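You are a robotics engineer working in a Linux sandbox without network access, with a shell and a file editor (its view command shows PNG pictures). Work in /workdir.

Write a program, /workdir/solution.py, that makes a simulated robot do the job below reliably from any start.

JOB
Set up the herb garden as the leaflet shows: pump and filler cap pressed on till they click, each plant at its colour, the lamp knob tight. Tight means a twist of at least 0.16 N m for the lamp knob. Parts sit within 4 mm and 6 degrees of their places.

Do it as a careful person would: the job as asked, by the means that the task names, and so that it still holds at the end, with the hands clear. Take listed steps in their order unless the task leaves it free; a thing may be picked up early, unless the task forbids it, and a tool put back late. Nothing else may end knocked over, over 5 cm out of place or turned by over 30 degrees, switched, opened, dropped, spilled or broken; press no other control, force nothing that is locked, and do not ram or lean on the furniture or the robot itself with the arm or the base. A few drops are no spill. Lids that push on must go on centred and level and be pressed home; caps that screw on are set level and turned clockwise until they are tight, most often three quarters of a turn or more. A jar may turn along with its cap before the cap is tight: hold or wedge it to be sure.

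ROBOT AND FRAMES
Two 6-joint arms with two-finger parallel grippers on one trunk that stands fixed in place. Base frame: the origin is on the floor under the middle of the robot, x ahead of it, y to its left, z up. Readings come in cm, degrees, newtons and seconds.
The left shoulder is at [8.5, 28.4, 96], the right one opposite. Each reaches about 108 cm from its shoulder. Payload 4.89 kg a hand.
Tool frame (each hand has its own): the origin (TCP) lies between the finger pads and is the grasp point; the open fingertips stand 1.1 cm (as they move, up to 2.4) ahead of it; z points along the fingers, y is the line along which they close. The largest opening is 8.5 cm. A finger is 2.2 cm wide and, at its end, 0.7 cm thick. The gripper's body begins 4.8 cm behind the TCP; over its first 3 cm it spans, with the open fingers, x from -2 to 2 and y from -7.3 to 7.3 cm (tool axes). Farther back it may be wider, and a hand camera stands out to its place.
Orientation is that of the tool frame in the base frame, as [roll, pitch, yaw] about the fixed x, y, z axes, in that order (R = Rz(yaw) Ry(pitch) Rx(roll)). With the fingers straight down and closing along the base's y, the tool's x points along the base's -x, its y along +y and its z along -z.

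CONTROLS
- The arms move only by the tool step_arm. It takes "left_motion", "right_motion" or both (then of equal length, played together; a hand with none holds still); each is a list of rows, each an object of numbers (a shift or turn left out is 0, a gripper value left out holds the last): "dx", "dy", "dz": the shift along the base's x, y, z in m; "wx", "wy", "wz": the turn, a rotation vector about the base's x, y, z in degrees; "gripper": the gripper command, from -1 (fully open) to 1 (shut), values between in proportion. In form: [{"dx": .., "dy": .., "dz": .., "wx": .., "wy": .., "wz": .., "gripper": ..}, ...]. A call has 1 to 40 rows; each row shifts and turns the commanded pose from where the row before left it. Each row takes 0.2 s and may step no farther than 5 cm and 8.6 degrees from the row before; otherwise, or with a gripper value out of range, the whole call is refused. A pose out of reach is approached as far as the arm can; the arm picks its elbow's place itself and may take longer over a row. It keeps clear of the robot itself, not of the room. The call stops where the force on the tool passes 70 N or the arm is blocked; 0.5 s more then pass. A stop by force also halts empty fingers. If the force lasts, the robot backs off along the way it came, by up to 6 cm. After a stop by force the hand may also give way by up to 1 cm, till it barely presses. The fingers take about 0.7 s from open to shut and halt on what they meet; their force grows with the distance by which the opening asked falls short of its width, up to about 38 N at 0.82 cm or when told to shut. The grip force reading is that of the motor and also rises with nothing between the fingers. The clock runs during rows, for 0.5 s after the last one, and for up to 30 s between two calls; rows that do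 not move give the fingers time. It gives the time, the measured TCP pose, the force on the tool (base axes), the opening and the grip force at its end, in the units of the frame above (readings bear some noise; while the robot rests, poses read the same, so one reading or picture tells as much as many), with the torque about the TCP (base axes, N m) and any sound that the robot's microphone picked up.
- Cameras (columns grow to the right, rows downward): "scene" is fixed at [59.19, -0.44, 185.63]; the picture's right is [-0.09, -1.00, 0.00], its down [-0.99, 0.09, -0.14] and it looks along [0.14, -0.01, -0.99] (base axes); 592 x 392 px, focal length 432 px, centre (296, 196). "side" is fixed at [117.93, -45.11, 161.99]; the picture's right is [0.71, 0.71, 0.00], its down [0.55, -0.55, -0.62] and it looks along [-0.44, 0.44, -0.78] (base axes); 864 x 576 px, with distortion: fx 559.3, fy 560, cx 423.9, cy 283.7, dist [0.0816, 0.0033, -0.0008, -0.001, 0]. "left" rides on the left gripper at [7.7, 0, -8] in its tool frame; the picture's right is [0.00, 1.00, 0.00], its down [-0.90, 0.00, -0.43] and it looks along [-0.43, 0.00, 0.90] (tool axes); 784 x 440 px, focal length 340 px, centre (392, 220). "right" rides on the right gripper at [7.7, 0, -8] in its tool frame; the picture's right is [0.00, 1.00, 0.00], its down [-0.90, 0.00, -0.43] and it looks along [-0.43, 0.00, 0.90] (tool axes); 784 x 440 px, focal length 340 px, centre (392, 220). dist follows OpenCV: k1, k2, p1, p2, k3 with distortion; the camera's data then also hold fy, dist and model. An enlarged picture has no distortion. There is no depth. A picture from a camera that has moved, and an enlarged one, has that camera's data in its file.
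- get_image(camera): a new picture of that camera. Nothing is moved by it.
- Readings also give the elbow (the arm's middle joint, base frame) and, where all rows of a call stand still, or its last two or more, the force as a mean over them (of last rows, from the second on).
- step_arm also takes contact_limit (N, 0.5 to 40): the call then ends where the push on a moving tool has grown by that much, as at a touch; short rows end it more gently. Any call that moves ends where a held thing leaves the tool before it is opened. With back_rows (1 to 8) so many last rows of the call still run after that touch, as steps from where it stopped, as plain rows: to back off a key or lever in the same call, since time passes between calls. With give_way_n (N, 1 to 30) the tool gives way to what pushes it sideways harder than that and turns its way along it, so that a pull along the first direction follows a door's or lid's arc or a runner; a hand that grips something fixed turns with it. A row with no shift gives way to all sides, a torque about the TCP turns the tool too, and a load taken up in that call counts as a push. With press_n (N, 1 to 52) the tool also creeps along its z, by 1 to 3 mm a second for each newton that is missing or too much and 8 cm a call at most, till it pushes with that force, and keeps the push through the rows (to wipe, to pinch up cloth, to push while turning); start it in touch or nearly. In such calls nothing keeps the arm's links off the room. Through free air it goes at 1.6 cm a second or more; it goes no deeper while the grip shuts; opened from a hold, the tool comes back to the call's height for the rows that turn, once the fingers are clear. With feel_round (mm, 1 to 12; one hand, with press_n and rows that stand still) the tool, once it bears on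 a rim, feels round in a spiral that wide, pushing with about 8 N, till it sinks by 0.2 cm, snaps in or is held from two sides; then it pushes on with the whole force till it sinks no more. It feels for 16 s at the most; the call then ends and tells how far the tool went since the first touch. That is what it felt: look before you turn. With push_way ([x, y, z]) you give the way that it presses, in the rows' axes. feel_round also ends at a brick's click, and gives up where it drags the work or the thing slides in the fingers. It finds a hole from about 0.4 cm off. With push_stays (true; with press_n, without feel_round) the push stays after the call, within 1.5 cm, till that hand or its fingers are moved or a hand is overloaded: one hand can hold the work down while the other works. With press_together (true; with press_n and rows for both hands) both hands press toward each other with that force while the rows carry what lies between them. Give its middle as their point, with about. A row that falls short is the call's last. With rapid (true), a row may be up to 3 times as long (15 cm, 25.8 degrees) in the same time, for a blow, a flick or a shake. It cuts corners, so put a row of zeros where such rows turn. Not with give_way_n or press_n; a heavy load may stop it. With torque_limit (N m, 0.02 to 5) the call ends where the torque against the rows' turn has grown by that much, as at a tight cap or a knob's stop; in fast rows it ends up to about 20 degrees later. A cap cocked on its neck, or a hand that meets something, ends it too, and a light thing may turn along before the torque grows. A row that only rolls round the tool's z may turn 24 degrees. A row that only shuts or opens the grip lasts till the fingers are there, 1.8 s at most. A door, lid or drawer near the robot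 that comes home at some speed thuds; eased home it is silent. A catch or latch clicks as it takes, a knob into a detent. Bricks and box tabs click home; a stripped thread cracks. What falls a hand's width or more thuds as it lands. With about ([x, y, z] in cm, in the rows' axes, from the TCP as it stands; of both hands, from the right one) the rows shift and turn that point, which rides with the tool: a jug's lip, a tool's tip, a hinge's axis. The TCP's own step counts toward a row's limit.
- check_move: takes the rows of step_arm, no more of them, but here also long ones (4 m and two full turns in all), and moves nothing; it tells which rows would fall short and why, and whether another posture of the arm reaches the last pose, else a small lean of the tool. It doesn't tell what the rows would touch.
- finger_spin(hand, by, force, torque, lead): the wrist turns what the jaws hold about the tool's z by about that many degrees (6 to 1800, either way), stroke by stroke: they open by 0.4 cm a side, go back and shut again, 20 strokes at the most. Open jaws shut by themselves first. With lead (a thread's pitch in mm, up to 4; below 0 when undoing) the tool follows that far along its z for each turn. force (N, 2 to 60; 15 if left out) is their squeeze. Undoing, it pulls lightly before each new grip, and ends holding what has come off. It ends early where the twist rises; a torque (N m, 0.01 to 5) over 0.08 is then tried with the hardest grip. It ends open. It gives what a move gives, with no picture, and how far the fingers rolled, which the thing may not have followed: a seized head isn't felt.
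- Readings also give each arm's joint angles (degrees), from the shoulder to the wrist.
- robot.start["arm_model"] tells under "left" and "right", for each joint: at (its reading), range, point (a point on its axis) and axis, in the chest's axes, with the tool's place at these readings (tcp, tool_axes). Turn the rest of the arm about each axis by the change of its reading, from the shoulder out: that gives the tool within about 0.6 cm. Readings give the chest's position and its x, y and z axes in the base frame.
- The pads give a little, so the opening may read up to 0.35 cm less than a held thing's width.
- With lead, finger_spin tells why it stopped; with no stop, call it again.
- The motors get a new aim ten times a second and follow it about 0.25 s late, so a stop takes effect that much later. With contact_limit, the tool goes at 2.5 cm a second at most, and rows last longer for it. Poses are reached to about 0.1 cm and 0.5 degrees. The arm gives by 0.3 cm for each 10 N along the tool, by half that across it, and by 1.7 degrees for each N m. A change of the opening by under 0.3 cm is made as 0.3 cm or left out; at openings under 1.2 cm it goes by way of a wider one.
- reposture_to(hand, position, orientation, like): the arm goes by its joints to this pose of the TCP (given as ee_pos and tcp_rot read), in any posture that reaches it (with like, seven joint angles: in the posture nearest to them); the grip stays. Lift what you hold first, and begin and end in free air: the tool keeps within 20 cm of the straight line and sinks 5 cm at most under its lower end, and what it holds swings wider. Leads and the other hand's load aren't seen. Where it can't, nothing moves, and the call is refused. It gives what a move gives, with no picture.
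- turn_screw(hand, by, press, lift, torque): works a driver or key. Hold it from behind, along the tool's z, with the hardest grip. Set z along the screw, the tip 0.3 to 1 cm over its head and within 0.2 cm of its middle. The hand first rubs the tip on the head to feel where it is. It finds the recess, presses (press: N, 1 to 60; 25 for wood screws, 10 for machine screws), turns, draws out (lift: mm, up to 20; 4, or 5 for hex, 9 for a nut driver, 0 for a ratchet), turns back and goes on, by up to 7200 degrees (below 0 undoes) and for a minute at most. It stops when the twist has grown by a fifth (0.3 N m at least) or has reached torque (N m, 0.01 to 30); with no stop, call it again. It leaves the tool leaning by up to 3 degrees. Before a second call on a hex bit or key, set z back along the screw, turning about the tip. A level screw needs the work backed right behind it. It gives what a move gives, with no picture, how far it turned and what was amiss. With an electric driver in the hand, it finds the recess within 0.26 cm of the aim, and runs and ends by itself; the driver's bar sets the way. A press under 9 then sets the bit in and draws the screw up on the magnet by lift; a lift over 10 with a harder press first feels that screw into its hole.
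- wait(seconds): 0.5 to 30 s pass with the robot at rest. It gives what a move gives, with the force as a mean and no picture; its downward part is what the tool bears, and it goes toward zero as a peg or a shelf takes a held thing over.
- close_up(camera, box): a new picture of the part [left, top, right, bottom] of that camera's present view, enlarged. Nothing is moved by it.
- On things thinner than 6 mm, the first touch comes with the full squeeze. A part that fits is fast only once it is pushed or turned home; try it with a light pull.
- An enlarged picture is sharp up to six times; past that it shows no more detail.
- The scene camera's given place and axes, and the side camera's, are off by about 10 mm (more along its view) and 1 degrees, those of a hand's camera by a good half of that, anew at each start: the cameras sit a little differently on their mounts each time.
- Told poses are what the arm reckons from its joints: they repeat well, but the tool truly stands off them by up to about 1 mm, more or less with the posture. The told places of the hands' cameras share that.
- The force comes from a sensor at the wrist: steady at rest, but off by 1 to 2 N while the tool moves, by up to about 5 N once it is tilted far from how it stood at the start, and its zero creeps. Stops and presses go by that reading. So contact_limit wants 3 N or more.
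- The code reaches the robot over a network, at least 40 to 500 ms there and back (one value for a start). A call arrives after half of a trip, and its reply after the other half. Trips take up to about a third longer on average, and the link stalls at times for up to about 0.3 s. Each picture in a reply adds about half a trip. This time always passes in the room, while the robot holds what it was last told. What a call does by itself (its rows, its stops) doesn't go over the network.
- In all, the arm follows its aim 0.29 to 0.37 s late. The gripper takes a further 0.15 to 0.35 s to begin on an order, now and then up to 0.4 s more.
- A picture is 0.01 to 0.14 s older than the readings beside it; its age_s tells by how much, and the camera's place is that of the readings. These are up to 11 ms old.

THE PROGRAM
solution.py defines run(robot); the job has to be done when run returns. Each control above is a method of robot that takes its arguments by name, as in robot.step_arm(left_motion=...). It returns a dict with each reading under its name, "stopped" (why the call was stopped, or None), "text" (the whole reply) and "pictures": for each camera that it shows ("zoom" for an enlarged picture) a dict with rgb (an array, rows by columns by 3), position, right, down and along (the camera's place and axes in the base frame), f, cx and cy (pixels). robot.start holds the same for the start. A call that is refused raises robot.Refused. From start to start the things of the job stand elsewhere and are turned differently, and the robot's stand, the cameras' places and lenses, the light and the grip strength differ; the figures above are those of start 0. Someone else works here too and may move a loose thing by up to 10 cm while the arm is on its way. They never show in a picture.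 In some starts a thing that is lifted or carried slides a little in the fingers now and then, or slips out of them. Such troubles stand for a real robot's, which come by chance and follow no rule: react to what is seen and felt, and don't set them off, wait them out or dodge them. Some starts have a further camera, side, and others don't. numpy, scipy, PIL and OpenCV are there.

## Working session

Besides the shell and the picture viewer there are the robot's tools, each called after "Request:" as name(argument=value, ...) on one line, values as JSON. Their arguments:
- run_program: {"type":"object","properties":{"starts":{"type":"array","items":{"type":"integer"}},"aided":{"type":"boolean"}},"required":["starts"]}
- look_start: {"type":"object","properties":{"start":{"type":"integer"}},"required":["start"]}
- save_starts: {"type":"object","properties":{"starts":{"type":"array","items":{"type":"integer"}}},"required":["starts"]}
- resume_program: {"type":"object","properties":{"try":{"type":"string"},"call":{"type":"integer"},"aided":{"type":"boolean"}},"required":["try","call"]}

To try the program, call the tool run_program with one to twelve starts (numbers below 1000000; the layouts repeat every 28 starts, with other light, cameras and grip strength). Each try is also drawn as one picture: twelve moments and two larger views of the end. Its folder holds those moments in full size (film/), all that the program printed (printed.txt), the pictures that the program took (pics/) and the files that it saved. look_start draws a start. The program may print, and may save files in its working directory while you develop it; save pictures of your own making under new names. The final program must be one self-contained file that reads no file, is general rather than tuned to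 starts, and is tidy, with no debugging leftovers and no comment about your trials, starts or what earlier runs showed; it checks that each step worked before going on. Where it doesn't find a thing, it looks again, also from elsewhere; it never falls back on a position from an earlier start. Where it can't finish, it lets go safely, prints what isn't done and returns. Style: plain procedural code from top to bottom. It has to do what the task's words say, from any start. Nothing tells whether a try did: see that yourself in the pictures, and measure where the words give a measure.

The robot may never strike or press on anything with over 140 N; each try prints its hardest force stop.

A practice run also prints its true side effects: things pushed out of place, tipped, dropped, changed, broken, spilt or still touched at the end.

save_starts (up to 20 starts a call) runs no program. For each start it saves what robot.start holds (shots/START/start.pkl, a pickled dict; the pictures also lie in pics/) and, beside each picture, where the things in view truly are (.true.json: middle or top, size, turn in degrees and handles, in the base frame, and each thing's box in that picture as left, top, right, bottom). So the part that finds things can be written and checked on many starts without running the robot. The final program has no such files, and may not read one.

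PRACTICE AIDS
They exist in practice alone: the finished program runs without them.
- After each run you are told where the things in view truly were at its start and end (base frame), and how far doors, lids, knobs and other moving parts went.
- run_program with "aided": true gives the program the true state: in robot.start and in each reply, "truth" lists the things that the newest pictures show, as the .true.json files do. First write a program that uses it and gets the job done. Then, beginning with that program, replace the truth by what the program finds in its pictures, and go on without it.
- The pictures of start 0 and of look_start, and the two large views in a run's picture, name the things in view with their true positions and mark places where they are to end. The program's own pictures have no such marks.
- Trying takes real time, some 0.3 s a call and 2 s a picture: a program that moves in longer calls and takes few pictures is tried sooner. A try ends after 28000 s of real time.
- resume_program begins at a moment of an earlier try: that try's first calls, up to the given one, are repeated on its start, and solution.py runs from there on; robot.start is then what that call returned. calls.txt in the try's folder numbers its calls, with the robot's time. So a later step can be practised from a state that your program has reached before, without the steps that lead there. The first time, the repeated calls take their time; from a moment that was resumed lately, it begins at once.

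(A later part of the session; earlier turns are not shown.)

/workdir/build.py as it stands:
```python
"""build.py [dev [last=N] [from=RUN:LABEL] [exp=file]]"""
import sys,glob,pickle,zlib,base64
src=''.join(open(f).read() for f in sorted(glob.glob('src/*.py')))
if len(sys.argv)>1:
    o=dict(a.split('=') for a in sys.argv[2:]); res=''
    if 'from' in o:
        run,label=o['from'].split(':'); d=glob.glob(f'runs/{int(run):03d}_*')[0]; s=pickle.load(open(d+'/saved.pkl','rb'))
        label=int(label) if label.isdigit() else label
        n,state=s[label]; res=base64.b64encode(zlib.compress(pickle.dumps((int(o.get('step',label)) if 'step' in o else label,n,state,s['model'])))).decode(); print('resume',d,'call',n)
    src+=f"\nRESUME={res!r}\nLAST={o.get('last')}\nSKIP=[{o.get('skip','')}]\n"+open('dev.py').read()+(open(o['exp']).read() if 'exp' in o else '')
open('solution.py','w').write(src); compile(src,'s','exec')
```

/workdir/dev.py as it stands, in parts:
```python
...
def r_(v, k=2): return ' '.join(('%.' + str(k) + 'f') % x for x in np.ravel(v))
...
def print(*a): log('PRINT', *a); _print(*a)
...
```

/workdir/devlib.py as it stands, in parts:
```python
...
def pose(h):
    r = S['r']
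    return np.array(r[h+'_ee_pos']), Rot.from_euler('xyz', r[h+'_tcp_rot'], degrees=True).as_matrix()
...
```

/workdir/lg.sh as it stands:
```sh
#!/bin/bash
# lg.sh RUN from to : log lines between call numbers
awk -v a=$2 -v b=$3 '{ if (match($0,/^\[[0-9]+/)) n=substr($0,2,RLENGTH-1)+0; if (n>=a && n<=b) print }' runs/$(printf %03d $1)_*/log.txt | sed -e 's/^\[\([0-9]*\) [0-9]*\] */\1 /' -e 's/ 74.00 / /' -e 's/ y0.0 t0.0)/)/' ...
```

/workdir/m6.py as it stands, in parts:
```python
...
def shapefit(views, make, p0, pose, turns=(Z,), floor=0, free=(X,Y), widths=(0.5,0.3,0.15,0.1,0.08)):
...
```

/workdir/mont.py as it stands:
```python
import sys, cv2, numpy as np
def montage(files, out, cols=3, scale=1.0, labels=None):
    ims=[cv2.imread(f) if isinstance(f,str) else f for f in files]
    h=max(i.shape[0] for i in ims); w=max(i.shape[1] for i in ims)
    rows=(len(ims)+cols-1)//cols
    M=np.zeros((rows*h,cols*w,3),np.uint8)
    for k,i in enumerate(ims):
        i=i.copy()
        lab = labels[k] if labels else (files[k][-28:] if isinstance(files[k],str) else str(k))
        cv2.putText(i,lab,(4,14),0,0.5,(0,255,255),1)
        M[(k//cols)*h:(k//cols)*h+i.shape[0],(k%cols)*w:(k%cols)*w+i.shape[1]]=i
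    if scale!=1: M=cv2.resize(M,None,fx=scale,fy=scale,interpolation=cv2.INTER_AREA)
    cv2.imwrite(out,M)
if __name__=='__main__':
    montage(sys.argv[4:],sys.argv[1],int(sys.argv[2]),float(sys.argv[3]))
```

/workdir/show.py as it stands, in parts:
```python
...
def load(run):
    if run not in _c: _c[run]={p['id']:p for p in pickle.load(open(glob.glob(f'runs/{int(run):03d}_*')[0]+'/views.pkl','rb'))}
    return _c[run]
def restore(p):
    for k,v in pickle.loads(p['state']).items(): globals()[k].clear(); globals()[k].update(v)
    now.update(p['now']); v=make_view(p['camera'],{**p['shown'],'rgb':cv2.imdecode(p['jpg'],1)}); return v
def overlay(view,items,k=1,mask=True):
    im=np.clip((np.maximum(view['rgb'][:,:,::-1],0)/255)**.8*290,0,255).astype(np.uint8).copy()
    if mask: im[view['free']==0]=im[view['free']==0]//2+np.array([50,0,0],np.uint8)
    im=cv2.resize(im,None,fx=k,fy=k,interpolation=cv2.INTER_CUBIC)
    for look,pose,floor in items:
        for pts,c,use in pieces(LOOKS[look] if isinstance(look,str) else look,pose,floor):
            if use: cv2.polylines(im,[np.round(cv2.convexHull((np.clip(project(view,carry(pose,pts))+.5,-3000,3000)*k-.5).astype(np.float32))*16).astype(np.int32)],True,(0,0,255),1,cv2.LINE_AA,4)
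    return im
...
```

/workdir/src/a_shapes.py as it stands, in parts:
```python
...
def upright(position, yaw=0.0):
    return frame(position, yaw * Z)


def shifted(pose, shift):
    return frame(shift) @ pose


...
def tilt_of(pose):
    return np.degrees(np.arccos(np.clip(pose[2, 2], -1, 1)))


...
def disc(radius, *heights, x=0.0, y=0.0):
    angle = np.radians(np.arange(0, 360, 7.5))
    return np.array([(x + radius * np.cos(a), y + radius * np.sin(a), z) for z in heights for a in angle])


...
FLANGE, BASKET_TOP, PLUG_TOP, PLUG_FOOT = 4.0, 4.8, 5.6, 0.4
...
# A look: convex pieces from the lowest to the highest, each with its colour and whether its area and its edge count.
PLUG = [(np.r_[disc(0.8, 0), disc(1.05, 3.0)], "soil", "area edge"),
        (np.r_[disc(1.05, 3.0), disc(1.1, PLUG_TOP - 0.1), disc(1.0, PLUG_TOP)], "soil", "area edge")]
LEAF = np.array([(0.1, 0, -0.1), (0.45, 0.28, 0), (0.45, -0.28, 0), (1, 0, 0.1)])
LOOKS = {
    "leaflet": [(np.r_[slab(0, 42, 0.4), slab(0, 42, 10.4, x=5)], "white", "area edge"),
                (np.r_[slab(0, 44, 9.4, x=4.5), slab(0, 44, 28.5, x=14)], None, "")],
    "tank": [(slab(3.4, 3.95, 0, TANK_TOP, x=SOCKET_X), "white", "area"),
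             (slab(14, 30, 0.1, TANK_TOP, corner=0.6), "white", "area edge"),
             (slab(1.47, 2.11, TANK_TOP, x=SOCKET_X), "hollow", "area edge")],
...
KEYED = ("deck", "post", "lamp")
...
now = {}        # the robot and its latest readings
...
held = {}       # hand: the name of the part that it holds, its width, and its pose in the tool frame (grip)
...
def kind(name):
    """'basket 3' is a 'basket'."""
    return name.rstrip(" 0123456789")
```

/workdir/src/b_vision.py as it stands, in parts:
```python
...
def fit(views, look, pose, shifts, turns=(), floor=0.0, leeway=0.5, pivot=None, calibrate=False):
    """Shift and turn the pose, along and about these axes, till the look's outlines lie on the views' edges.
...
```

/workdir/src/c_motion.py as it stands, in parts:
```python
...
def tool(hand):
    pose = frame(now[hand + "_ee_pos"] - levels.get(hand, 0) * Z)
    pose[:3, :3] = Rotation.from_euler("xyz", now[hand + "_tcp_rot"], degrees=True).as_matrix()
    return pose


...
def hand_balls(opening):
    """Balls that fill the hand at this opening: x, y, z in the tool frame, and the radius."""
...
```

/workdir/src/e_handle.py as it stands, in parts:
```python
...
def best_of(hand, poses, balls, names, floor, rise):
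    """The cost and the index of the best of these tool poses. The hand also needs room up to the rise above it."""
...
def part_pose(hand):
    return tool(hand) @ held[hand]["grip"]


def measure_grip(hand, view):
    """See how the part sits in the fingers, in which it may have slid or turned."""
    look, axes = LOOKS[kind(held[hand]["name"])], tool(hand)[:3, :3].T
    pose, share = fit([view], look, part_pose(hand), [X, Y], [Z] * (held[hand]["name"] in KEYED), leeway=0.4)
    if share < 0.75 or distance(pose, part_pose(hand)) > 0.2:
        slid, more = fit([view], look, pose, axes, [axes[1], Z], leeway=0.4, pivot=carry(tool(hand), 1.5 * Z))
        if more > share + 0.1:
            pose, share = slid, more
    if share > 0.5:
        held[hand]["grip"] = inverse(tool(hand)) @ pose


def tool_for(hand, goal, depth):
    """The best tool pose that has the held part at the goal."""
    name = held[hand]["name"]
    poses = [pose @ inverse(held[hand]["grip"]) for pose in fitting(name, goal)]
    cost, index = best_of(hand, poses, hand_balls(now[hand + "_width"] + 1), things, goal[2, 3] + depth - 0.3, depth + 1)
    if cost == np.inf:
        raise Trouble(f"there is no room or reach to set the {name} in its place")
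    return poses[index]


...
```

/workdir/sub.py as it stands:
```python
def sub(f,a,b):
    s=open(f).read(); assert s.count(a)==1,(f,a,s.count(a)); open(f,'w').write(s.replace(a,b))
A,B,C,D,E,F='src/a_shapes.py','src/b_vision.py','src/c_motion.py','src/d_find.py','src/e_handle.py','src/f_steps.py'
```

Request:
resume_program(try="015_start1", call=180, aided=true)

```text
start 1: the program ran to its end; ended at 619 s after 69 calls; force stops 0; side effects: herb seed0 is still touched; picture: runs/016_start1/film.png
truly, at the start (base frame, cm): garden tank middle [90.7, 2.9, 78.1], turned -79.0 degrees; planting deck middle [68.5, 8.5, 75.1], turned -90.0 degrees; grow basket middle [73.8, 45.3, 76.9], turned -105.0 degrees; purple basil seedling middle [95.9, 38.6, 78.8], turned -93.0 degrees; grow basket middle [72.1, 39.3, 76.9], turned -105.0 degrees; purple basil seedling middle [89.0, 26.6, 78.8], turned -43.0 degrees; grow basket middle [70.5, 33.4, 76.9], turned -105.0 degrees; rosemary seedling middle [95.2, 26.2, 79.9], turned 7.0 degrees; grow basket middle [79.7, 43.7, 76.9], turned -105.0 degrees; rosemary seedling middle [89.3, 32.7, 79.9], turned 57.0 degrees; grow basket middle [78.1, 37.7, 76.9], turned -105.0 degrees; seed plug middle [89.7, 38.9, 77.2], turned 107.0 degrees; grow basket middle [76.5, 31.7, 76.9], turned -105.0 degrees; seed plug middle [95.5, 32.4, 77.2], turned 157.0 degrees; clear dome middle [93.9, -18.1, 75.8], turned -93.0 degrees; clear dome middle [91.0, -25.9, 75.8], turned -119.0 degrees
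truly, at the end (base frame, cm): garden tank middle [74.8, -1.4, 78.1], turned -90.0 degrees; planting deck middle [73.1, -1.5, 82.5], turned -90.0 degrees; grow basket middle [69.5, 4.3, 80.5], turned -106.0 degrees; purple basil seedling middle [76.6, 4.3, 82.8], turned -1.0 degrees; grow basket middle [69.4, -7.3, 80.5], turned -135.0 degrees; purple basil seedling middle [69.3, -7.2, 82.8], turned -33.0 degrees; grow basket middle [73.1, -13.0, 80.5], turned -75.0 degrees; rosemary seedling middle [76.6, -7.3, 83.9], turned 10.0 degrees; grow basket middle [73.2, 10.0, 80.5], turned -46.0 degrees; rosemary seedling middle [69.4, 4.3, 83.9], turned 60.0 degrees; grow basket middle [76.7, 4.3, 80.5], turned -136.0 degrees; seed plug middle [72.9, -12.8, 99.1], turned 109.0 degrees; grow basket middle [76.7, -7.3, 80.5], turned -135.0 degrees; seed plug middle [95.5, 32.4, 77.2], turned 157.0 degrees; clear dome middle [93.9, -18.1, 75.8], turned -93.0 degrees; clear dome middle [91.0, -25.9, 75.8], turned -119.0 degrees
seed plug 1: there is no room or reach to set the seed plug 1 in its place
seed plug 1: there is no room or reach to set the seed plug 1 in its place
seed plug 1: there is no room or reach to set the seed plug 1 in its place
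seed plug 1: there is no room or reach to set the seed plug 1 in its place
fter(r, *a, **k); return r
  File "solution.py", line 1040, in install
    raise Trouble(f"the {name} could not be put in its place")
<run_path>.Trouble: the seed plug 1 could not be put in its place
```

```bash
cd /workdir && grep -E "INSTALLED|high by|choose" runs/016_start1/log.txt | cut -c1-70 | tr '\n' ';'; echo; ./lg.sh 16 181 194; ./lg.sh 16 238 245
```

```text
[180 152]   choose basil 1 88.12 26.20 81.59 y12 l30 slack 19.0;[182 155]   choose basil 1 87.91 26.39 81.59 y6 l30 slack 19.6;[191 171]   lower: high by 0.02;[194 174] INSTALLED basil 1 -0.40 0.06 0.00;[194 175]   choose basil 2 95.13 38.54 81.60 y-3 l24 slack 12.0;[196 178]   choose basil 2 95.73 39.46 81.59 y-93 l30 slack 1.2;[205 193]   lower: high by 0.01;[208 196] INSTALLED basil 2 -0.42 -0.01 0.00;[208 197]   choose rosemary 1 95.04 26.20 81.36 y-3 l0 slack 1.6;[211 199]   choose rosemary 1 95.03 26.17 81.36 y-3 l0 slack 1.6;[220 214]   lower: high by 0.00;[223 217] INSTALLED rosemary 1 -0.36 -0.01 0.00;[223 218]   choose rosemary 2 89.29 32.69 81.36 y-3 l0 slack 8.2;[225 221]   choose rosemary 2 89.20 32.70 81.36 y-3 l0 slack 8.3;[234 235]   lower: high by 0.00;[237 238] INSTALLED rosemary 2 -0.38 0.02 0.00;[237 238]   choose seed plug 1 89.64 38.88 81.36 y-3 l0 slack 8.4;[239 241]   choose seed plug 1 89.63 38.91 81.36 y-3 l0 slack 8.4;
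181 . 14 l 84.14 25.39 88.68 y12.0 l30.1 F -1.2 -0.2 0.6 M 0.02 -0.09 0.09 w 4.47  
182 fit plant rack s0.87 (92.40 32.50 y-3.5) q0.86 d 0.22 0.11 0.00
182 fit plant rack s0.88 (92.40 32.50 y-3.5) q0.85 d 0.30 0.00 0.00
182 fit basil s0.62 (88.81 26.49 74.40 y-38.9) q0.72 d -0.12 -0.01 0.00
182 choose basil 1 87.91 26.39 81.59 y6 l30 slack 19.6
183 . 3 l 85.39 26.12 86.09 y6.0 l30.1 F -1.2 0.0 0.5 M 0.01 -0.09 0.08 w 4.47  
184 . 19 l 88.00 26.50 81.65 y5.9 l29.6 F -1.2 -0.2 0.8 M 0.02 -0.07 0.09 w 4.47 {'contact_limit': 7} 
185 . 1 l 88.00 26.50 81.67 y5.9 l29.6 F -1.2 0.0 0.7 M 0.03 -0.07 0.10 w 2.21  
186 . 6 l 87.95 26.51 85.94 y5.9 l29.6 F -1.1 0.1 0.1 M -0.01 -0.10 0.08 w 2.21  
187 . 19 l 68.64 -7.42 91.55 y-0.5 l29.9 F -1.0 0.1 0.7 M -0.01 -0.03 0.09 w 2.21  
188 fit basil  (69.95 -7.67 84.28 y-45.3 t0.3) q0.34 d 0.47 -0.24 0.00
188 fit basil  (70.01 -7.78 84.36 y-100.7 t7.4) q0.98 d 0.06 -0.10 0.07
188 grip 2.33 -0.34 6.80 part (70.01 -7.78 84.36 y-100.7 t7.4)
188 fit deck s0.62 (73.08 -1.51 81.40 y-0.4) q0.99 d 0.05 0.01 0.00
189 . 4 l 68.91 -7.35 90.70 y-5.5 l23.6 F -1.0 -0.2 0.6 M 0.03 -0.08 0.09 w 2.21  
190 . 40 l 68.95 -7.35 85.95 y-5.5 l23.4 F -0.7 0.0 0.7 M -0.01 -0.02 0.07 w 2.21 {'contact_limit': 4} 
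191 . 5 l 69.00 -7.34 85.73 y-5.5 l23.5 F -0.6 0.0 1.3 M 0.00 -0.09 0.07 w 2.21 {'contact_limit': 4} STOP 5 (left) as much as was asked; the commanded
191 lower: high by 0.02
192 . 1 l 69.00 -7.34 85.73 y-5.5 l23.5 F -1.0 0.0 0.7 M 0.00 -0.08 0.07 w 4.6  
193 . 9 l 65.76 -7.52 93.08 y-5.4 l23.5 F -0.8 -0.3 0.2 M 0.05 -0.08 0.08 w 4.6  
194 fit deck s0.66 (73.10 -1.53 81.40 y-0.4) q1.00 d 0.01 -0.02 0.00
194 fit basil s0.79 (69.11 -7.26 78.40 y-37.0) q0.48 d -0.15 0.07 0.00
194 INSTALLED basil 1 -0.40 0.06 0.00
194 ===== basil 1 call 194 t 477.5
194 choose basil 2 95.13 38.54 81.60 y-3 l24 slack 12.0
238 . 13 l 89.70 38.89 89.39 y-3.2 l0.1 F -0.3 -0.1 0.5 M 0.02 -0.06 0.01 w 4.24  
239 fit plant rack s0.95 (92.33 32.56 y-3.5) q0.97 d -0.03 0.05 0.00
239 fit plant rack s0.95 (92.33 32.56 y-3.5) q0.97 d 0.00 0.00 0.00
239 fit seed plug s0.82 (89.63 38.91 74.40 y-3.5) q0.69 d 0.02 -0.02 0.00
239 choose seed plug 1 89.63 38.91 81.36 y-3 l0 slack 8.4
240 . 3 l 89.61 38.86 86.55 y-3.7 l0.0 F -0.5 0.0 0.6 M -0.01 -0.07 0.01 w 4.24  
241 . 19 l 89.64 38.86 81.49 y-3.1 l0.0 F -0.3 -0.2 1.1 M 0.03 -0.04 0.00 w 4.24 {'contact_limit': 7} 
242 . 1 l 89.64 38.85 81.50 y-3.1 l0.0 F 0.0 -0.2 0.9 M 0.03 0.00 0.01 w 2.16  
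243 . 6 l 89.62 38.93 85.72 y-3.1 l0.0 F -0.3 -0.1 0.1 M 0.01 -0.05 -0.01 w 2.16  
244 . 25 l 72.98 -12.94 91.44 y-0.5 l0.4 F -0.1 0.0 0.9 M 0.01 -0.03 0.01 w 2.16  
245 fit seed plug  (73.02 -12.97 84.34 y-0.9 t0.4) q0.62 d 0.05 0.02 0.00
245 fit seed plug  (73.00 -12.92 84.58 y30.4 t2.4) q0.97 d -0.01 0.05 0.24
245 grip -0.02 0.06 6.72 part (73.00 -12.92 84.58 y30.4 t2.4)
245 fit deck s0.62 (73.12 -1.50 81.40 y-0.4) q0.98 d 0.04 0.00 0.00
245 PRINT seed plug 1: there is no room or reach to set the seed plug 1 in its place
```

```bash
cd /workdir && python3 show.py 16 188 202 217 245 k=3 crop=320,100,470,320 cols=4 scale=.8; cat > t9.py <<'EOF'
exec(open('m6.py').read().split("if __name__=='__main__':\n    for")[0])
for i in (188,202,217,231,245):
    v=restore(load(16)[i]); pose=part_pose('left')
    shapefit([v],lambda p:[(np.r_[disc(p[0],0),disc(p[1],p[2]),disc(p[1],5.6)],'soil','area edge')],(.8,1.1,3.0),pose,turns=())
    print(pose[:3,3].round(2))
EOF
python3 t9.py
```

```text
params [0.591 1.024 2.554] pose [69.77 -7.62 84.28] -45.32 median 0.25 within .8 0.74 53
[69.48 -7.43 84.28]
params [0.751 1.078 3.563] pose [76.83  4.24 84.33] -0.75 median 0.26 within .8 0.79 67
[76.81  4.27 84.33]
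params [ 0.607  1.007 -6.975] pose [76.52 -7.4  84.32] -0.53 median 0.87 within .8 0.45 53
[76.64 -7.35 84.32]
params [0.741 1.006 2.625] pose [69.72  4.36 84.31] -0.82 median 0.32 within .8 0.91 43
[69.56  4.33 84.31]
params [0.726 1.    2.545] pose [ 73.02 -12.95  84.34] -0.85 median 0.32 within .8 0.84 44
[ 72.96 -12.99  84.34]
```

View /workdir/v/a.png

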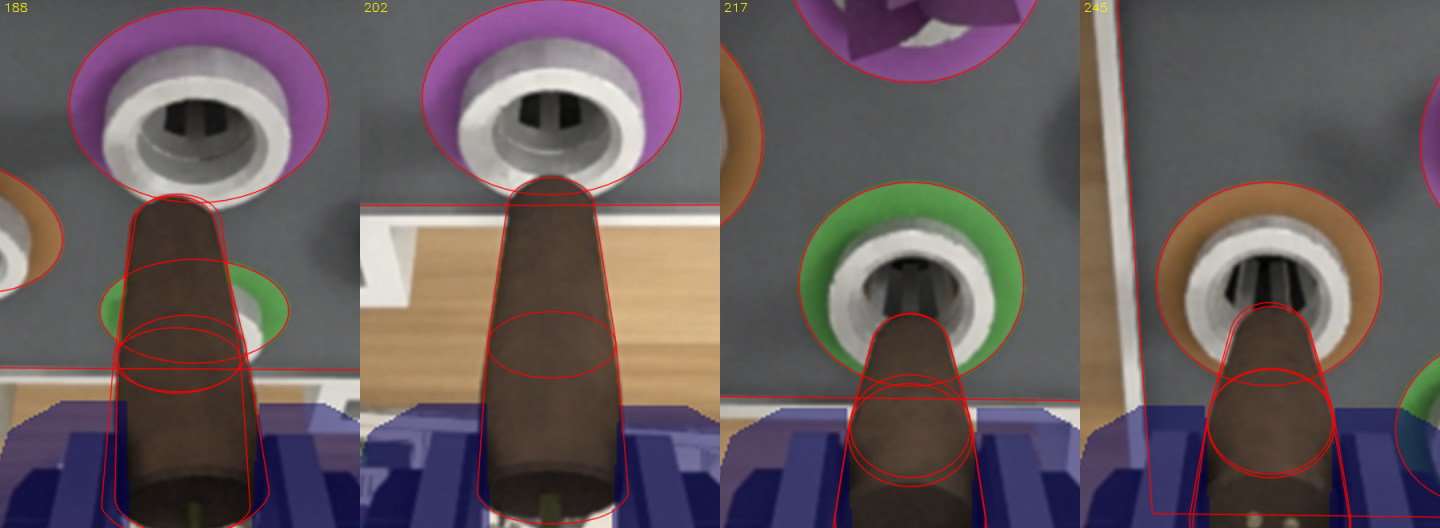

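```bash
cd /workdir && python3 - <<'EOF'
from sub import *
sub(A,'''PLUG = [(np.r_[disc(0.8, 0), disc(1.05, 3.0)], "soil", "area edge"),
        (np.r_[disc(1.05, 3.0), disc(1.1, PLUG_TOP - 0.1), disc(1.0, PLUG_TOP)], "soil", "area edge")]''','''PLUG = [(np.r_[disc(0.74, 0), disc(1.0, 2.8), disc(1.1, PLUG_TOP)], "soil", "area edge")]''')
sub(E,'''    look, axes = LOOKS[kind(held[hand]["name"])], tool(hand)[:3, :3].T
    pose, share = fit([view], look, part_pose(hand), [X, Y], [Z] * (held[hand]["name"] in KEYED), leeway=0.4)
''','''    look, spin = LOOKS[kind(held[hand]["name"])], [Z] * (held[hand]["name"] in KEYED)
    pose, share = fit([view], look, part_pose(hand), [X, Y], spin, leeway=0.4)
''')
sub(E,'pose, axes, [axes[1], Z], leeway','pose, [X, Y, Z], [X, Y] + spin, leeway')
sub(E,'''    cost, index = best_of(hand, poses, hand_balls(now[hand + "_width"] + 1), things, goal[2, 3] + depth - 0.3, depth + 1)''','''    cost, index = best_of(hand, [shifted(pose, 0.5 * Z) for pose in poses], hand_balls(now[hand + "_width"] + 1),
                          things, goal[2, 3] + depth, depth + 0.5)''')
EOF
cat > t9.py <<'EOF'
exec(open('show.py').read().split("if __name__")[0])
for i in (188,202,217,231,245):
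    v=restore(load(16)[i]); a=part_pose('left'); q=fit([v],LOOKS[kind(held['left']['name'])],a,[X,Y],leeway=.4)[1]; measure_grip('left',v); b=part_pose('left'); print(i,round(q,2),(b-a)[:3,3].round(2),round(tilt_of(b),1))
EOF
python3 t9.py; python3 build.py dev from=15:6
```

```text
188 0.41 [ 0.37 -0.35  0.17] 10.3
202 0.71 [0.06 0.   0.03] 5.5
217 0.87 [0.11 0.01 0.  ] 0.2
231 0.75 [0.14 0.04 0.  ] 0.4
245 0.76 [-0.04  0.04  0.  ] 0.4
resume runs/015_start1 call 180
```

Request:
resume_program(try="015_start1", call=180, aided=true)

```text
start 1: the program ran to its end; ended at 773 s after 132 calls; force stops 0; side effects: none; picture: runs/017_start1/film.png
truly, at the start (base frame, cm): garden tank middle [90.7, 2.9, 78.1], turned -79.0 degrees; planting deck middle [68.5, 8.5, 75.1], turned -90.0 degrees; grow basket middle [73.8, 45.3, 76.9], turned -105.0 degrees; purple basil seedling middle [95.9, 38.6, 78.8], turned -93.0 degrees; grow basket middle [72.1, 39.3, 76.9], turned -105.0 degrees; purple basil seedling middle [89.0, 26.6, 78.8], turned -43.0 degrees; grow basket middle [70.5, 33.4, 76.9], turned -105.0 degrees; rosemary seedling middle [95.2, 26.2, 79.9], turned 7.0 degrees; grow basket middle [79.7, 43.7, 76.9], turned -105.0 degrees; rosemary seedling middle [89.3, 32.7, 79.9], turned 57.0 degrees; grow basket middle [78.1, 37.7, 76.9], turned -105.0 degrees; seed plug middle [89.7, 38.9, 77.2], turned 107.0 degrees; grow basket middle [76.5, 31.7, 76.9], turned -105.0 degrees; seed plug middle [95.5, 32.4, 77.2], turned 157.0 degrees; clear dome middle [93.9, -18.1, 75.8], turned -93.0 degrees; clear dome middle [91.0, -25.9, 75.8], turned -119.0 degrees
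truly, at the end (base frame, cm): garden tank middle [74.8, -1.4, 78.1], turned -90.0 degrees; planting deck middle [73.2, -1.5, 82.5], turned -90.0 degrees; grow basket middle [69.6, 4.3, 80.5], turned -106.0 degrees; purple basil seedling middle [76.8, 4.3, 82.8], turned 2.0 degrees; grow basket middle [69.6, -7.3, 80.5], turned -136.0 degrees; purple basil seedling middle [69.6, -7.3, 82.8], turned -28.0 degrees; grow basket middle [73.2, -13.0, 80.5], turned -75.0 degrees; rosemary seedling middle [76.8, -7.3, 83.9], turned 10.0 degrees; grow basket middle [73.2, 10.0, 80.5], turned -46.0 degrees; rosemary seedling middle [69.6, 4.3, 83.9], turned 60.0 degrees; grow basket middle [76.9, 4.3, 80.5], turned -135.0 degrees; seed plug middle [73.3, -13.1, 81.2], turned 109.0 degrees; grow basket middle [76.8, -7.3, 80.5], turned -135.0 degrees; seed plug middle [73.3, 9.9, 81.2], turned 160.0 degrees; clear dome middle [73.3, 10.0, 83.8], turned -90.0 degrees; clear dome middle [73.2, -13.0, 83.8], turned -176.0 degrees
```

```bash
cd /workdir && grep -E "INSTALLED|high by|=====" runs/017_start1/log.txt | cut -c1-70 | tail -n 16| tr '\n' ';'; echo; ./lg.sh 17 294 315 220 | grep -v "fit \(dome\|cap\|knob\|lamp\)"
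```

```text
[251 109] ===== seed plug 1 call 251 t 625.8;[262 127]   lower: high by -0.04;[265 129] INSTALLED seed plug 2 0.03 -0.04 0.00;[265 129] ===== seed plug 2 call 265 t 661.1;[266 130] ===== 7 call 266 t 664.5;[277 146]   lower: high by 0.52;[280 149] INSTALLED dome 1 0.00 -0.00 0.00;[280 149] ===== dome 1 call 280 t 695.8;[290 165]   lower: high by 0.76;[293 168] INSTALLED dome 2 -0.00 0.00 0.00;[293 168] ===== dome 2 call 293 t 725.6;[293 168] ===== 8 call 293 t 725.6;[308 185]   lower: high by 4.09;[312 205] INSTALLED post -0.18 0.02 0.00;[312 205] ===== post call 312 t 772.8;[312 205] ===== end call 312 t 772.8;
294 . 15 r 96.63 -32.11 100.80 y25.8 l15.0 F 1.9 0.8 -0.8 M -0.10 0.21 -0.03 w 5.21  
295 fit block s0.89 (103.84 -28.57 y25.5) q1.00 d -0.12 0.03 0.00
295 fit post  (103.79 -28.61 74.40 y25.5) q0.95 d -0.05 -0.04 0.00
295 fit post  (103.65 -28.71 74.40 y115.5) q0.15 d -0.19 -0.13 0.00
295 choose post 103.34 -28.81 90.06 y26 l25 slack 2.4
296 . 1 r 96.63 -32.10 100.81 y25.8 l15.0 F 2.0 1.2 -1.1 M -0.16 0.23 -0.03 w 4.43  
297 . 6 r 100.33 -30.27 97.28 y25.7 l24.9 F 2.5 2.0 -1.0 M -0.25 0.25 -0.06 w 4.41  
298 fit block s0.91 (103.85 -28.56 y25.7) q1.00 d 0.01 0.01 0.00
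298 fit block s0.91 (103.85 -28.56 y25.7) q1.00 d -0.00 0.00 0.00
298 fit post  (103.78 -28.62 74.40 y25.7) q0.94 d -0.07 -0.06 0.00
298 choose post 103.27 -28.86 90.06 y26 l25 slack 2.4
299 . 3 r 101.36 -29.68 94.61 y25.7 l25.0 F 3.3 1.7 -1.7 M -0.19 0.30 -0.04 w 4.43  
300 . 19 r 103.24 -28.88 90.05 y25.2 l24.9 F 3.2 1.5 -0.7 M -0.18 0.34 -0.03 w 4.41 {'contact_limit': 7} 
301 . 1 r 103.24 -28.88 90.06 y25.2 l24.9 F 3.2 1.8 -0.5 M -0.22 0.34 -0.05 w 1.99  
302 . 6 r 103.24 -28.88 94.35 y25.2 l24.9 F 3.3 2.0 -2.5 M -0.22 0.31 -0.06 w 1.99  
303 . 16 r 81.21 -1.61 98.80 y-0.5 l24.9 F 2.4 1.6 -1.8 M -0.21 0.22 -0.10 w 1.99  
304 fit post  (82.03 -1.72 83.14 y-2.5 t0.1) q0.78 d 0.23 -0.09 0.00
304 fit post  (82.15 -1.65 82.93 y0.1 t0.6) q0.94 d 0.12 0.07 -0.21
304 grip 5.82 -0.03 14.78 part (82.15 -1.65 82.93 y0.1 t0.6)
304 SEARCH deck reach 3.5 s0.21 (73.13 -1.61 81.40 y-0.3)
304 SEARCH deck reach 13 s0.21 (73.13 -1.61 81.40 y-0.3)
305 . 9 r 69.65 -1.62 103.47 y-0.4 l0.1 F 0.8 -0.4 -1.7 M 0.06 0.08 -0.03 w 1.99  
306 fit deck s0.66 (73.13 -1.64 81.40 y-0.3) q0.99 d -0.00 -0.04 0.00
306 fit socket  (73.13 -1.64 y-0.3) q0.00 d 0.00 0.00 0.00
307 . 11 r 81.13 -1.67 98.74 y-1.0 l24.4 F 1.9 0.8 -1.6 M -0.10 0.18 -0.09 w 1.99  
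308 . 40 r 81.10 -1.65 98.27 y-1.0 l24.4 F 3.1 1.5 -0.6 M -0.19 0.20 -0.09 w 1.99 {'contact_limit': 4} STOP 7 (right) as much as was asked; the commanded pose now lies on the row's line, as far along as the tool got
308 lower: high by 4.09
309 . 10 r 80.92 -1.25 94.11 y-0.6 l24.9 F 2.7 1.1 0.0 M -0.19 0.27 -0.11 w 1.99 {'press_n': 12, 'feel_round': 4} the right tool went since the first touch: [-0.16, 0.4, -4.15] / STOP 10 (right hand): it sank and bears a
310 . 1 r 80.91 -1.26 94.11 y-0.6 l24.9 F 2.8 1.5 -0.6 M -0.18 0.30 -0.11 w 4.41  
311 . 8 r 77.60 -1.13 101.35 y-0.6 l24.9 F 2.2 1.7 -1.3 M -0.22 0.17 -0.13 w 4.41  
312 fit deck s0.48 (73.13 -1.60 81.40 y-0.3) q0.97 d -0.00 0.05 0.00
312 fit post  (81.65 -1.62 78.30 y-0.3) q0.86 d -0.18 0.02 0.00
312 INSTALLED post -0.18 0.02 0.00
312 ===== post call 312 t 772.8
312 ===== end call 312 t 772.8
```

View /workdir/runs/017_start1/film.png

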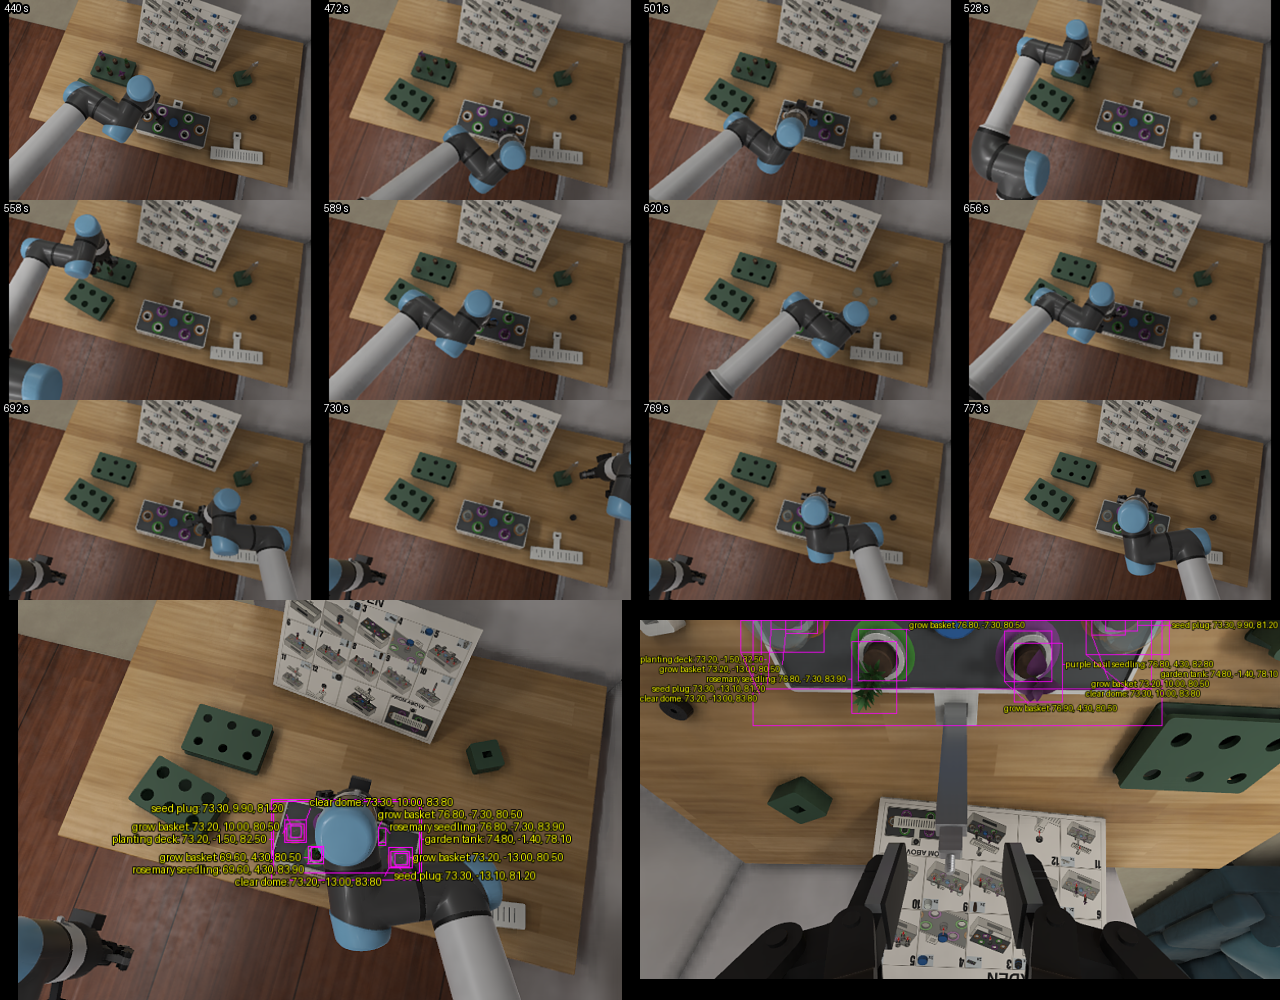

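```bash
cd /workdir && ./lg.sh 17 270 291 | grep -v "fit \(cap\|knob\|lamp\|block\)"; python3 show.py 17 274 287 304 312 k=2 crop=270,0,520,330 cols=4 scale=.75
```

```text
270 . 3 r 90.88 -26.08 82.94 y0.1 l0.1 F 0.6 -0.3 -0.4 M 0.05 0.07 -0.03 w 5.56  
271 . 19 r 90.87 -26.05 77.98 y-0.4 l0.4 F 0.0 0.1 -0.2 M 0.00 -0.01 -0.01 w 5.56 {'contact_limit': 7} 
272 . 1 r 90.87 -26.05 78.01 y-0.4 l0.4 F 0.5 0.0 -0.1 M -0.01 0.06 -0.02 w 4.03  
273 . 2 r 90.84 -26.03 79.22 y-0.4 l0.4 F 0.4 -0.2 -1.4 M 0.03 0.05 -0.03 w 4.03  
274 . 14 r 73.01 -12.93 90.05 y-0.4 l0.4 F 0.4 -0.5 -0.5 M 0.08 0.04 -0.02 w 4.03  
275 fit dome  (73.04 -12.96 86.04 y-0.0) q0.55 d 0.01 0.00 0.00
275 fit dome  (73.14 -13.01 86.16 y-0.4 t10.0) q0.71 d 0.10 -0.06 0.12
275 grip -0.13 -0.06 3.88 part (73.14 -13.01 86.16 y-0.4 t10.0)
275 fit deck s0.57 (73.16 -1.64 81.40 y-0.3) q0.98 d 0.10 0.18 0.00
276 . 11 r 73.77 -13.30 88.43 y-60.5 l10.4 F -0.2 -0.5 -0.1 M 0.07 -0.04 -0.05 w 4.03  
277 . 25 r 73.74 -13.28 86.36 y-60.5 l9.9 F 0.1 -1.0 0.2 M 0.12 0.01 -0.05 w 4.03 {'contact_limit': 4} STOP 20 (right) as much as was asked; the comma
277 lower: high by 0.52
278 . 1 r 73.74 -13.28 86.36 y-60.5 l9.9 F 0.1 -0.9 -0.3 M 0.11 0.02 -0.04 w 5.25  
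279 . 9 r 74.94 -13.96 94.28 y-60.5 l9.9 F -0.5 -1.0 -0.7 M 0.14 -0.06 -0.07 w 5.25  
280 fit deck s0.64 (73.12 -1.63 81.40 y-0.3) q0.99 d -0.03 0.01 0.00
280 SEARCH dome reach 3.5 s0.63 (77.31 -13.50 82.00 y-0.3)
280 INSTALLED dome 1 0.00 -0.00 0.00
280 ===== dome 1 call 280 t 695.8
280 choose dome 2 93.69 -18.38 78.02 y-0 l6 slack 4.0
281 . 14 r 92.84 -18.36 85.97 y0.2 l6.0 F 1.3 0.3 -1.0 M -0.02 0.16 -0.02 w 5.25  
282 fit dome s1.00 (93.79 -18.28) q0.56 d 0.10 -0.03 0.00
282 fit dome s1.00 (93.80 -18.28) q0.53 d 0.13 -0.00 0.00
282 choose dome 2 93.67 -18.28 78.02 y-0 l6 slack 4.0
283 . 3 r 93.16 -18.29 83.04 y0.2 l6.0 F 1.3 0.6 -0.4 M -0.07 0.16 -0.02 w 5.25  
284 . 19 r 93.71 -18.27 78.10 y-0.3 l6.0 F 0.9 -0.4 -0.3 M 0.07 0.12 -0.02 w 5.25 {'contact_limit': 7} 
285 . 1 r 93.70 -18.27 78.14 y-0.4 l6.0 F 1.1 -0.2 -1.1 M 0.04 0.13 -0.02 w 4.03  
286 . 2 r 93.69 -18.29 79.27 y-0.3 l6.0 F 1.0 0.1 -1.2 M 0.01 0.12 -0.04 w 4.03  
287 . 20 r 73.04 9.95 90.18 y-0.4 l6.0 F 1.0 0.0 -0.7 M 0.02 0.12 -0.02 w 4.03  
288 fit dome  (73.09 9.97 86.04 y-0.0) q0.60 d -0.05 0.02 0.00
288 fit dome  (73.10 10.09 86.00 y0.3 t12.3) q0.65 d 0.02 0.12 -0.04
288 grip 0.39 0.02 4.11 part (73.09 9.97 86.04 y-0.0)
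288 fit deck s0.62 (73.11 -1.62 81.40 y-0.3) q0.98 d -0.01 0.01 0.00
289 . 3 r 73.19 9.87 88.72 y-0.9 l6.0 F 1.2 0.1 0.1 M 0.00 0.15 -0.03 w 4.03  
290 . 25 r 73.19 9.90 86.90 y-0.9 l6.0 F 1.2 0.6 0.1 M -0.04 0.14 -0.03 w 4.03 {'contact_limit': 4} STOP 19 (right) as much as was asked; the commande
290 lower: high by 0.76
291 . 1 r 73.18 9.90 86.90 y-0.8 l6.0 F 1.1 0.5 -0.6 M -0.06 0.13 -0.02 w 5.21  Traceback (most recent call last):
  File "/workdir/show.py", line 25, in <module>
    p=load(run)[int(j)]; v=restore(p); im=overlay(v,[] if 'plain' in o else [d for d in p['drawn'] if d[0] in LOOKS],k,'plain' not in o)
      ~~~~~~~~~^^^^^^^^
KeyError: 274
```

View /workdir/v/a.png

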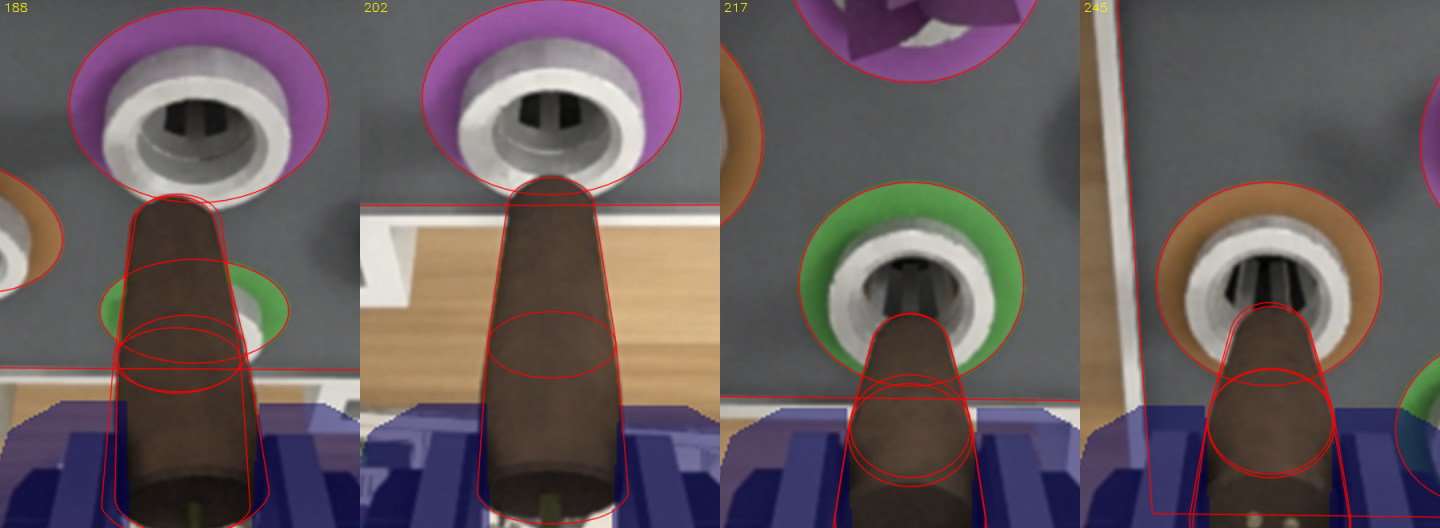

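```bash
cd /workdir && python3 show.py 17 275 288 280 293 304 312 k=3 crop=300,0,490,300 cols=6 scale=.47; python3 -c "
import json
print([(t['size'],t['foot_top_z']) for t in json.load(open('shots/1/pics/000_scene.true.json'))['things'] if 'dome' in t['name']])"
```

```text
[([4.4, 4.4, 3.7], [74.0, 77.7]), ([4.4, 4.4, 3.7], [74.0, 77.7])]
```

View /workdir/v/a.png

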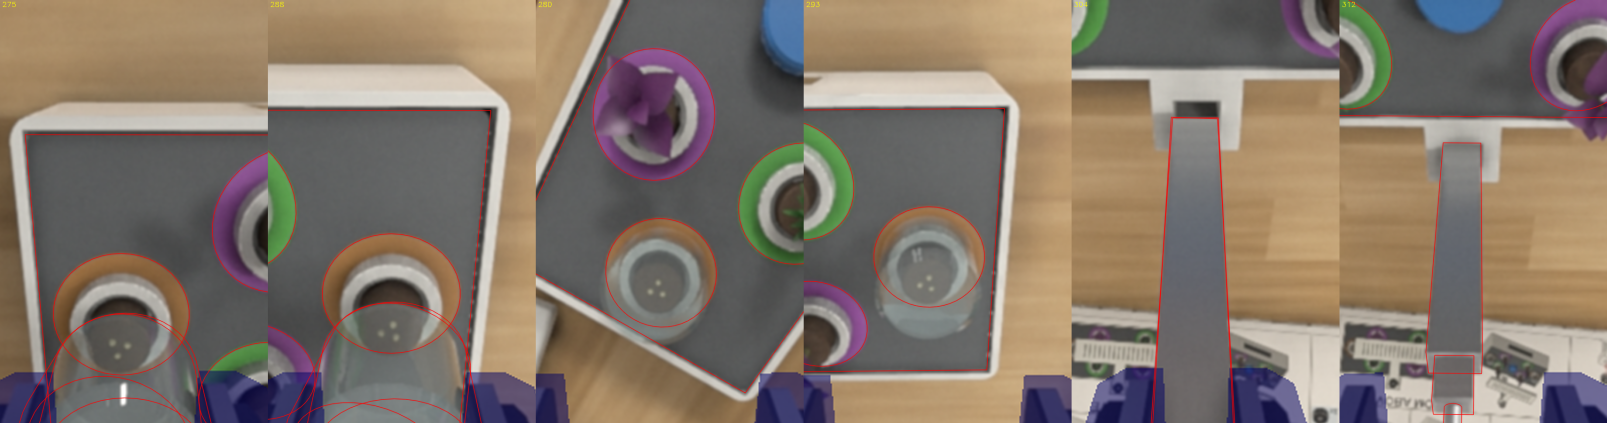

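```bash
cd /workdir && cat > t9.py <<'EOF'
exec(open('m6.py').read().split("if __name__=='__main__':\n    for")[0])
mk=lambda p:[(np.r_[disc(p[0],0),disc(p[1],3.0),disc(p[2],3.7)],'glass','area edge')]
for i in (275,288):
    v=restore(load(17)[i]); pose=part_pose('right'); shapefit([v],mk,(2.2,1.95,1.6),pose,turns=(),widths=(.3,.2,.1,.08,.08)); print(pose[:3,3].round(2))
vs=[]
for run,i in ((15,38),(15,40),(15,42),(17,269),(17,282)):
    p=load(run).get(i)
    if p: vs.append(restore(p))
p,pose=shapefit(vs,mk,(2.2,1.95,1.6),upright((93.8,-18.28,74)),turns=(),widths=(.3,.2,.1,.08,.08))
ims=[overlay(vs[-1],x,5)[600:1300,1600:2300] for x in ([],[(mk(p),pose,0)])]
v=restore(load(17)[288]); ims+=[overlay(v,x,5)[850:1550,1600:2300] for x in ([],[(mk(p),part_pose('right'),0)])]
montage(ims,'v/a.png',4,.55)
EOF
python3 t9.py
```

```text
params [2.026 1.784 1.862] pose [ 72.96 -13.06  86.04] -0.0 median 0.5 within .8 0.64 69
[ 73.04 -12.96  86.04]
params [2.005 1.967 1.87 ] pose [72.98  9.84 86.04] -0.0 median 0.33 within .8 0.69 75
[73.14  9.95 86.04]
params [2.168 2.148 1.76 ] pose [ 93.85 -18.29  74.  ] 0.0 median 0.31 within .8 0.82 200
```

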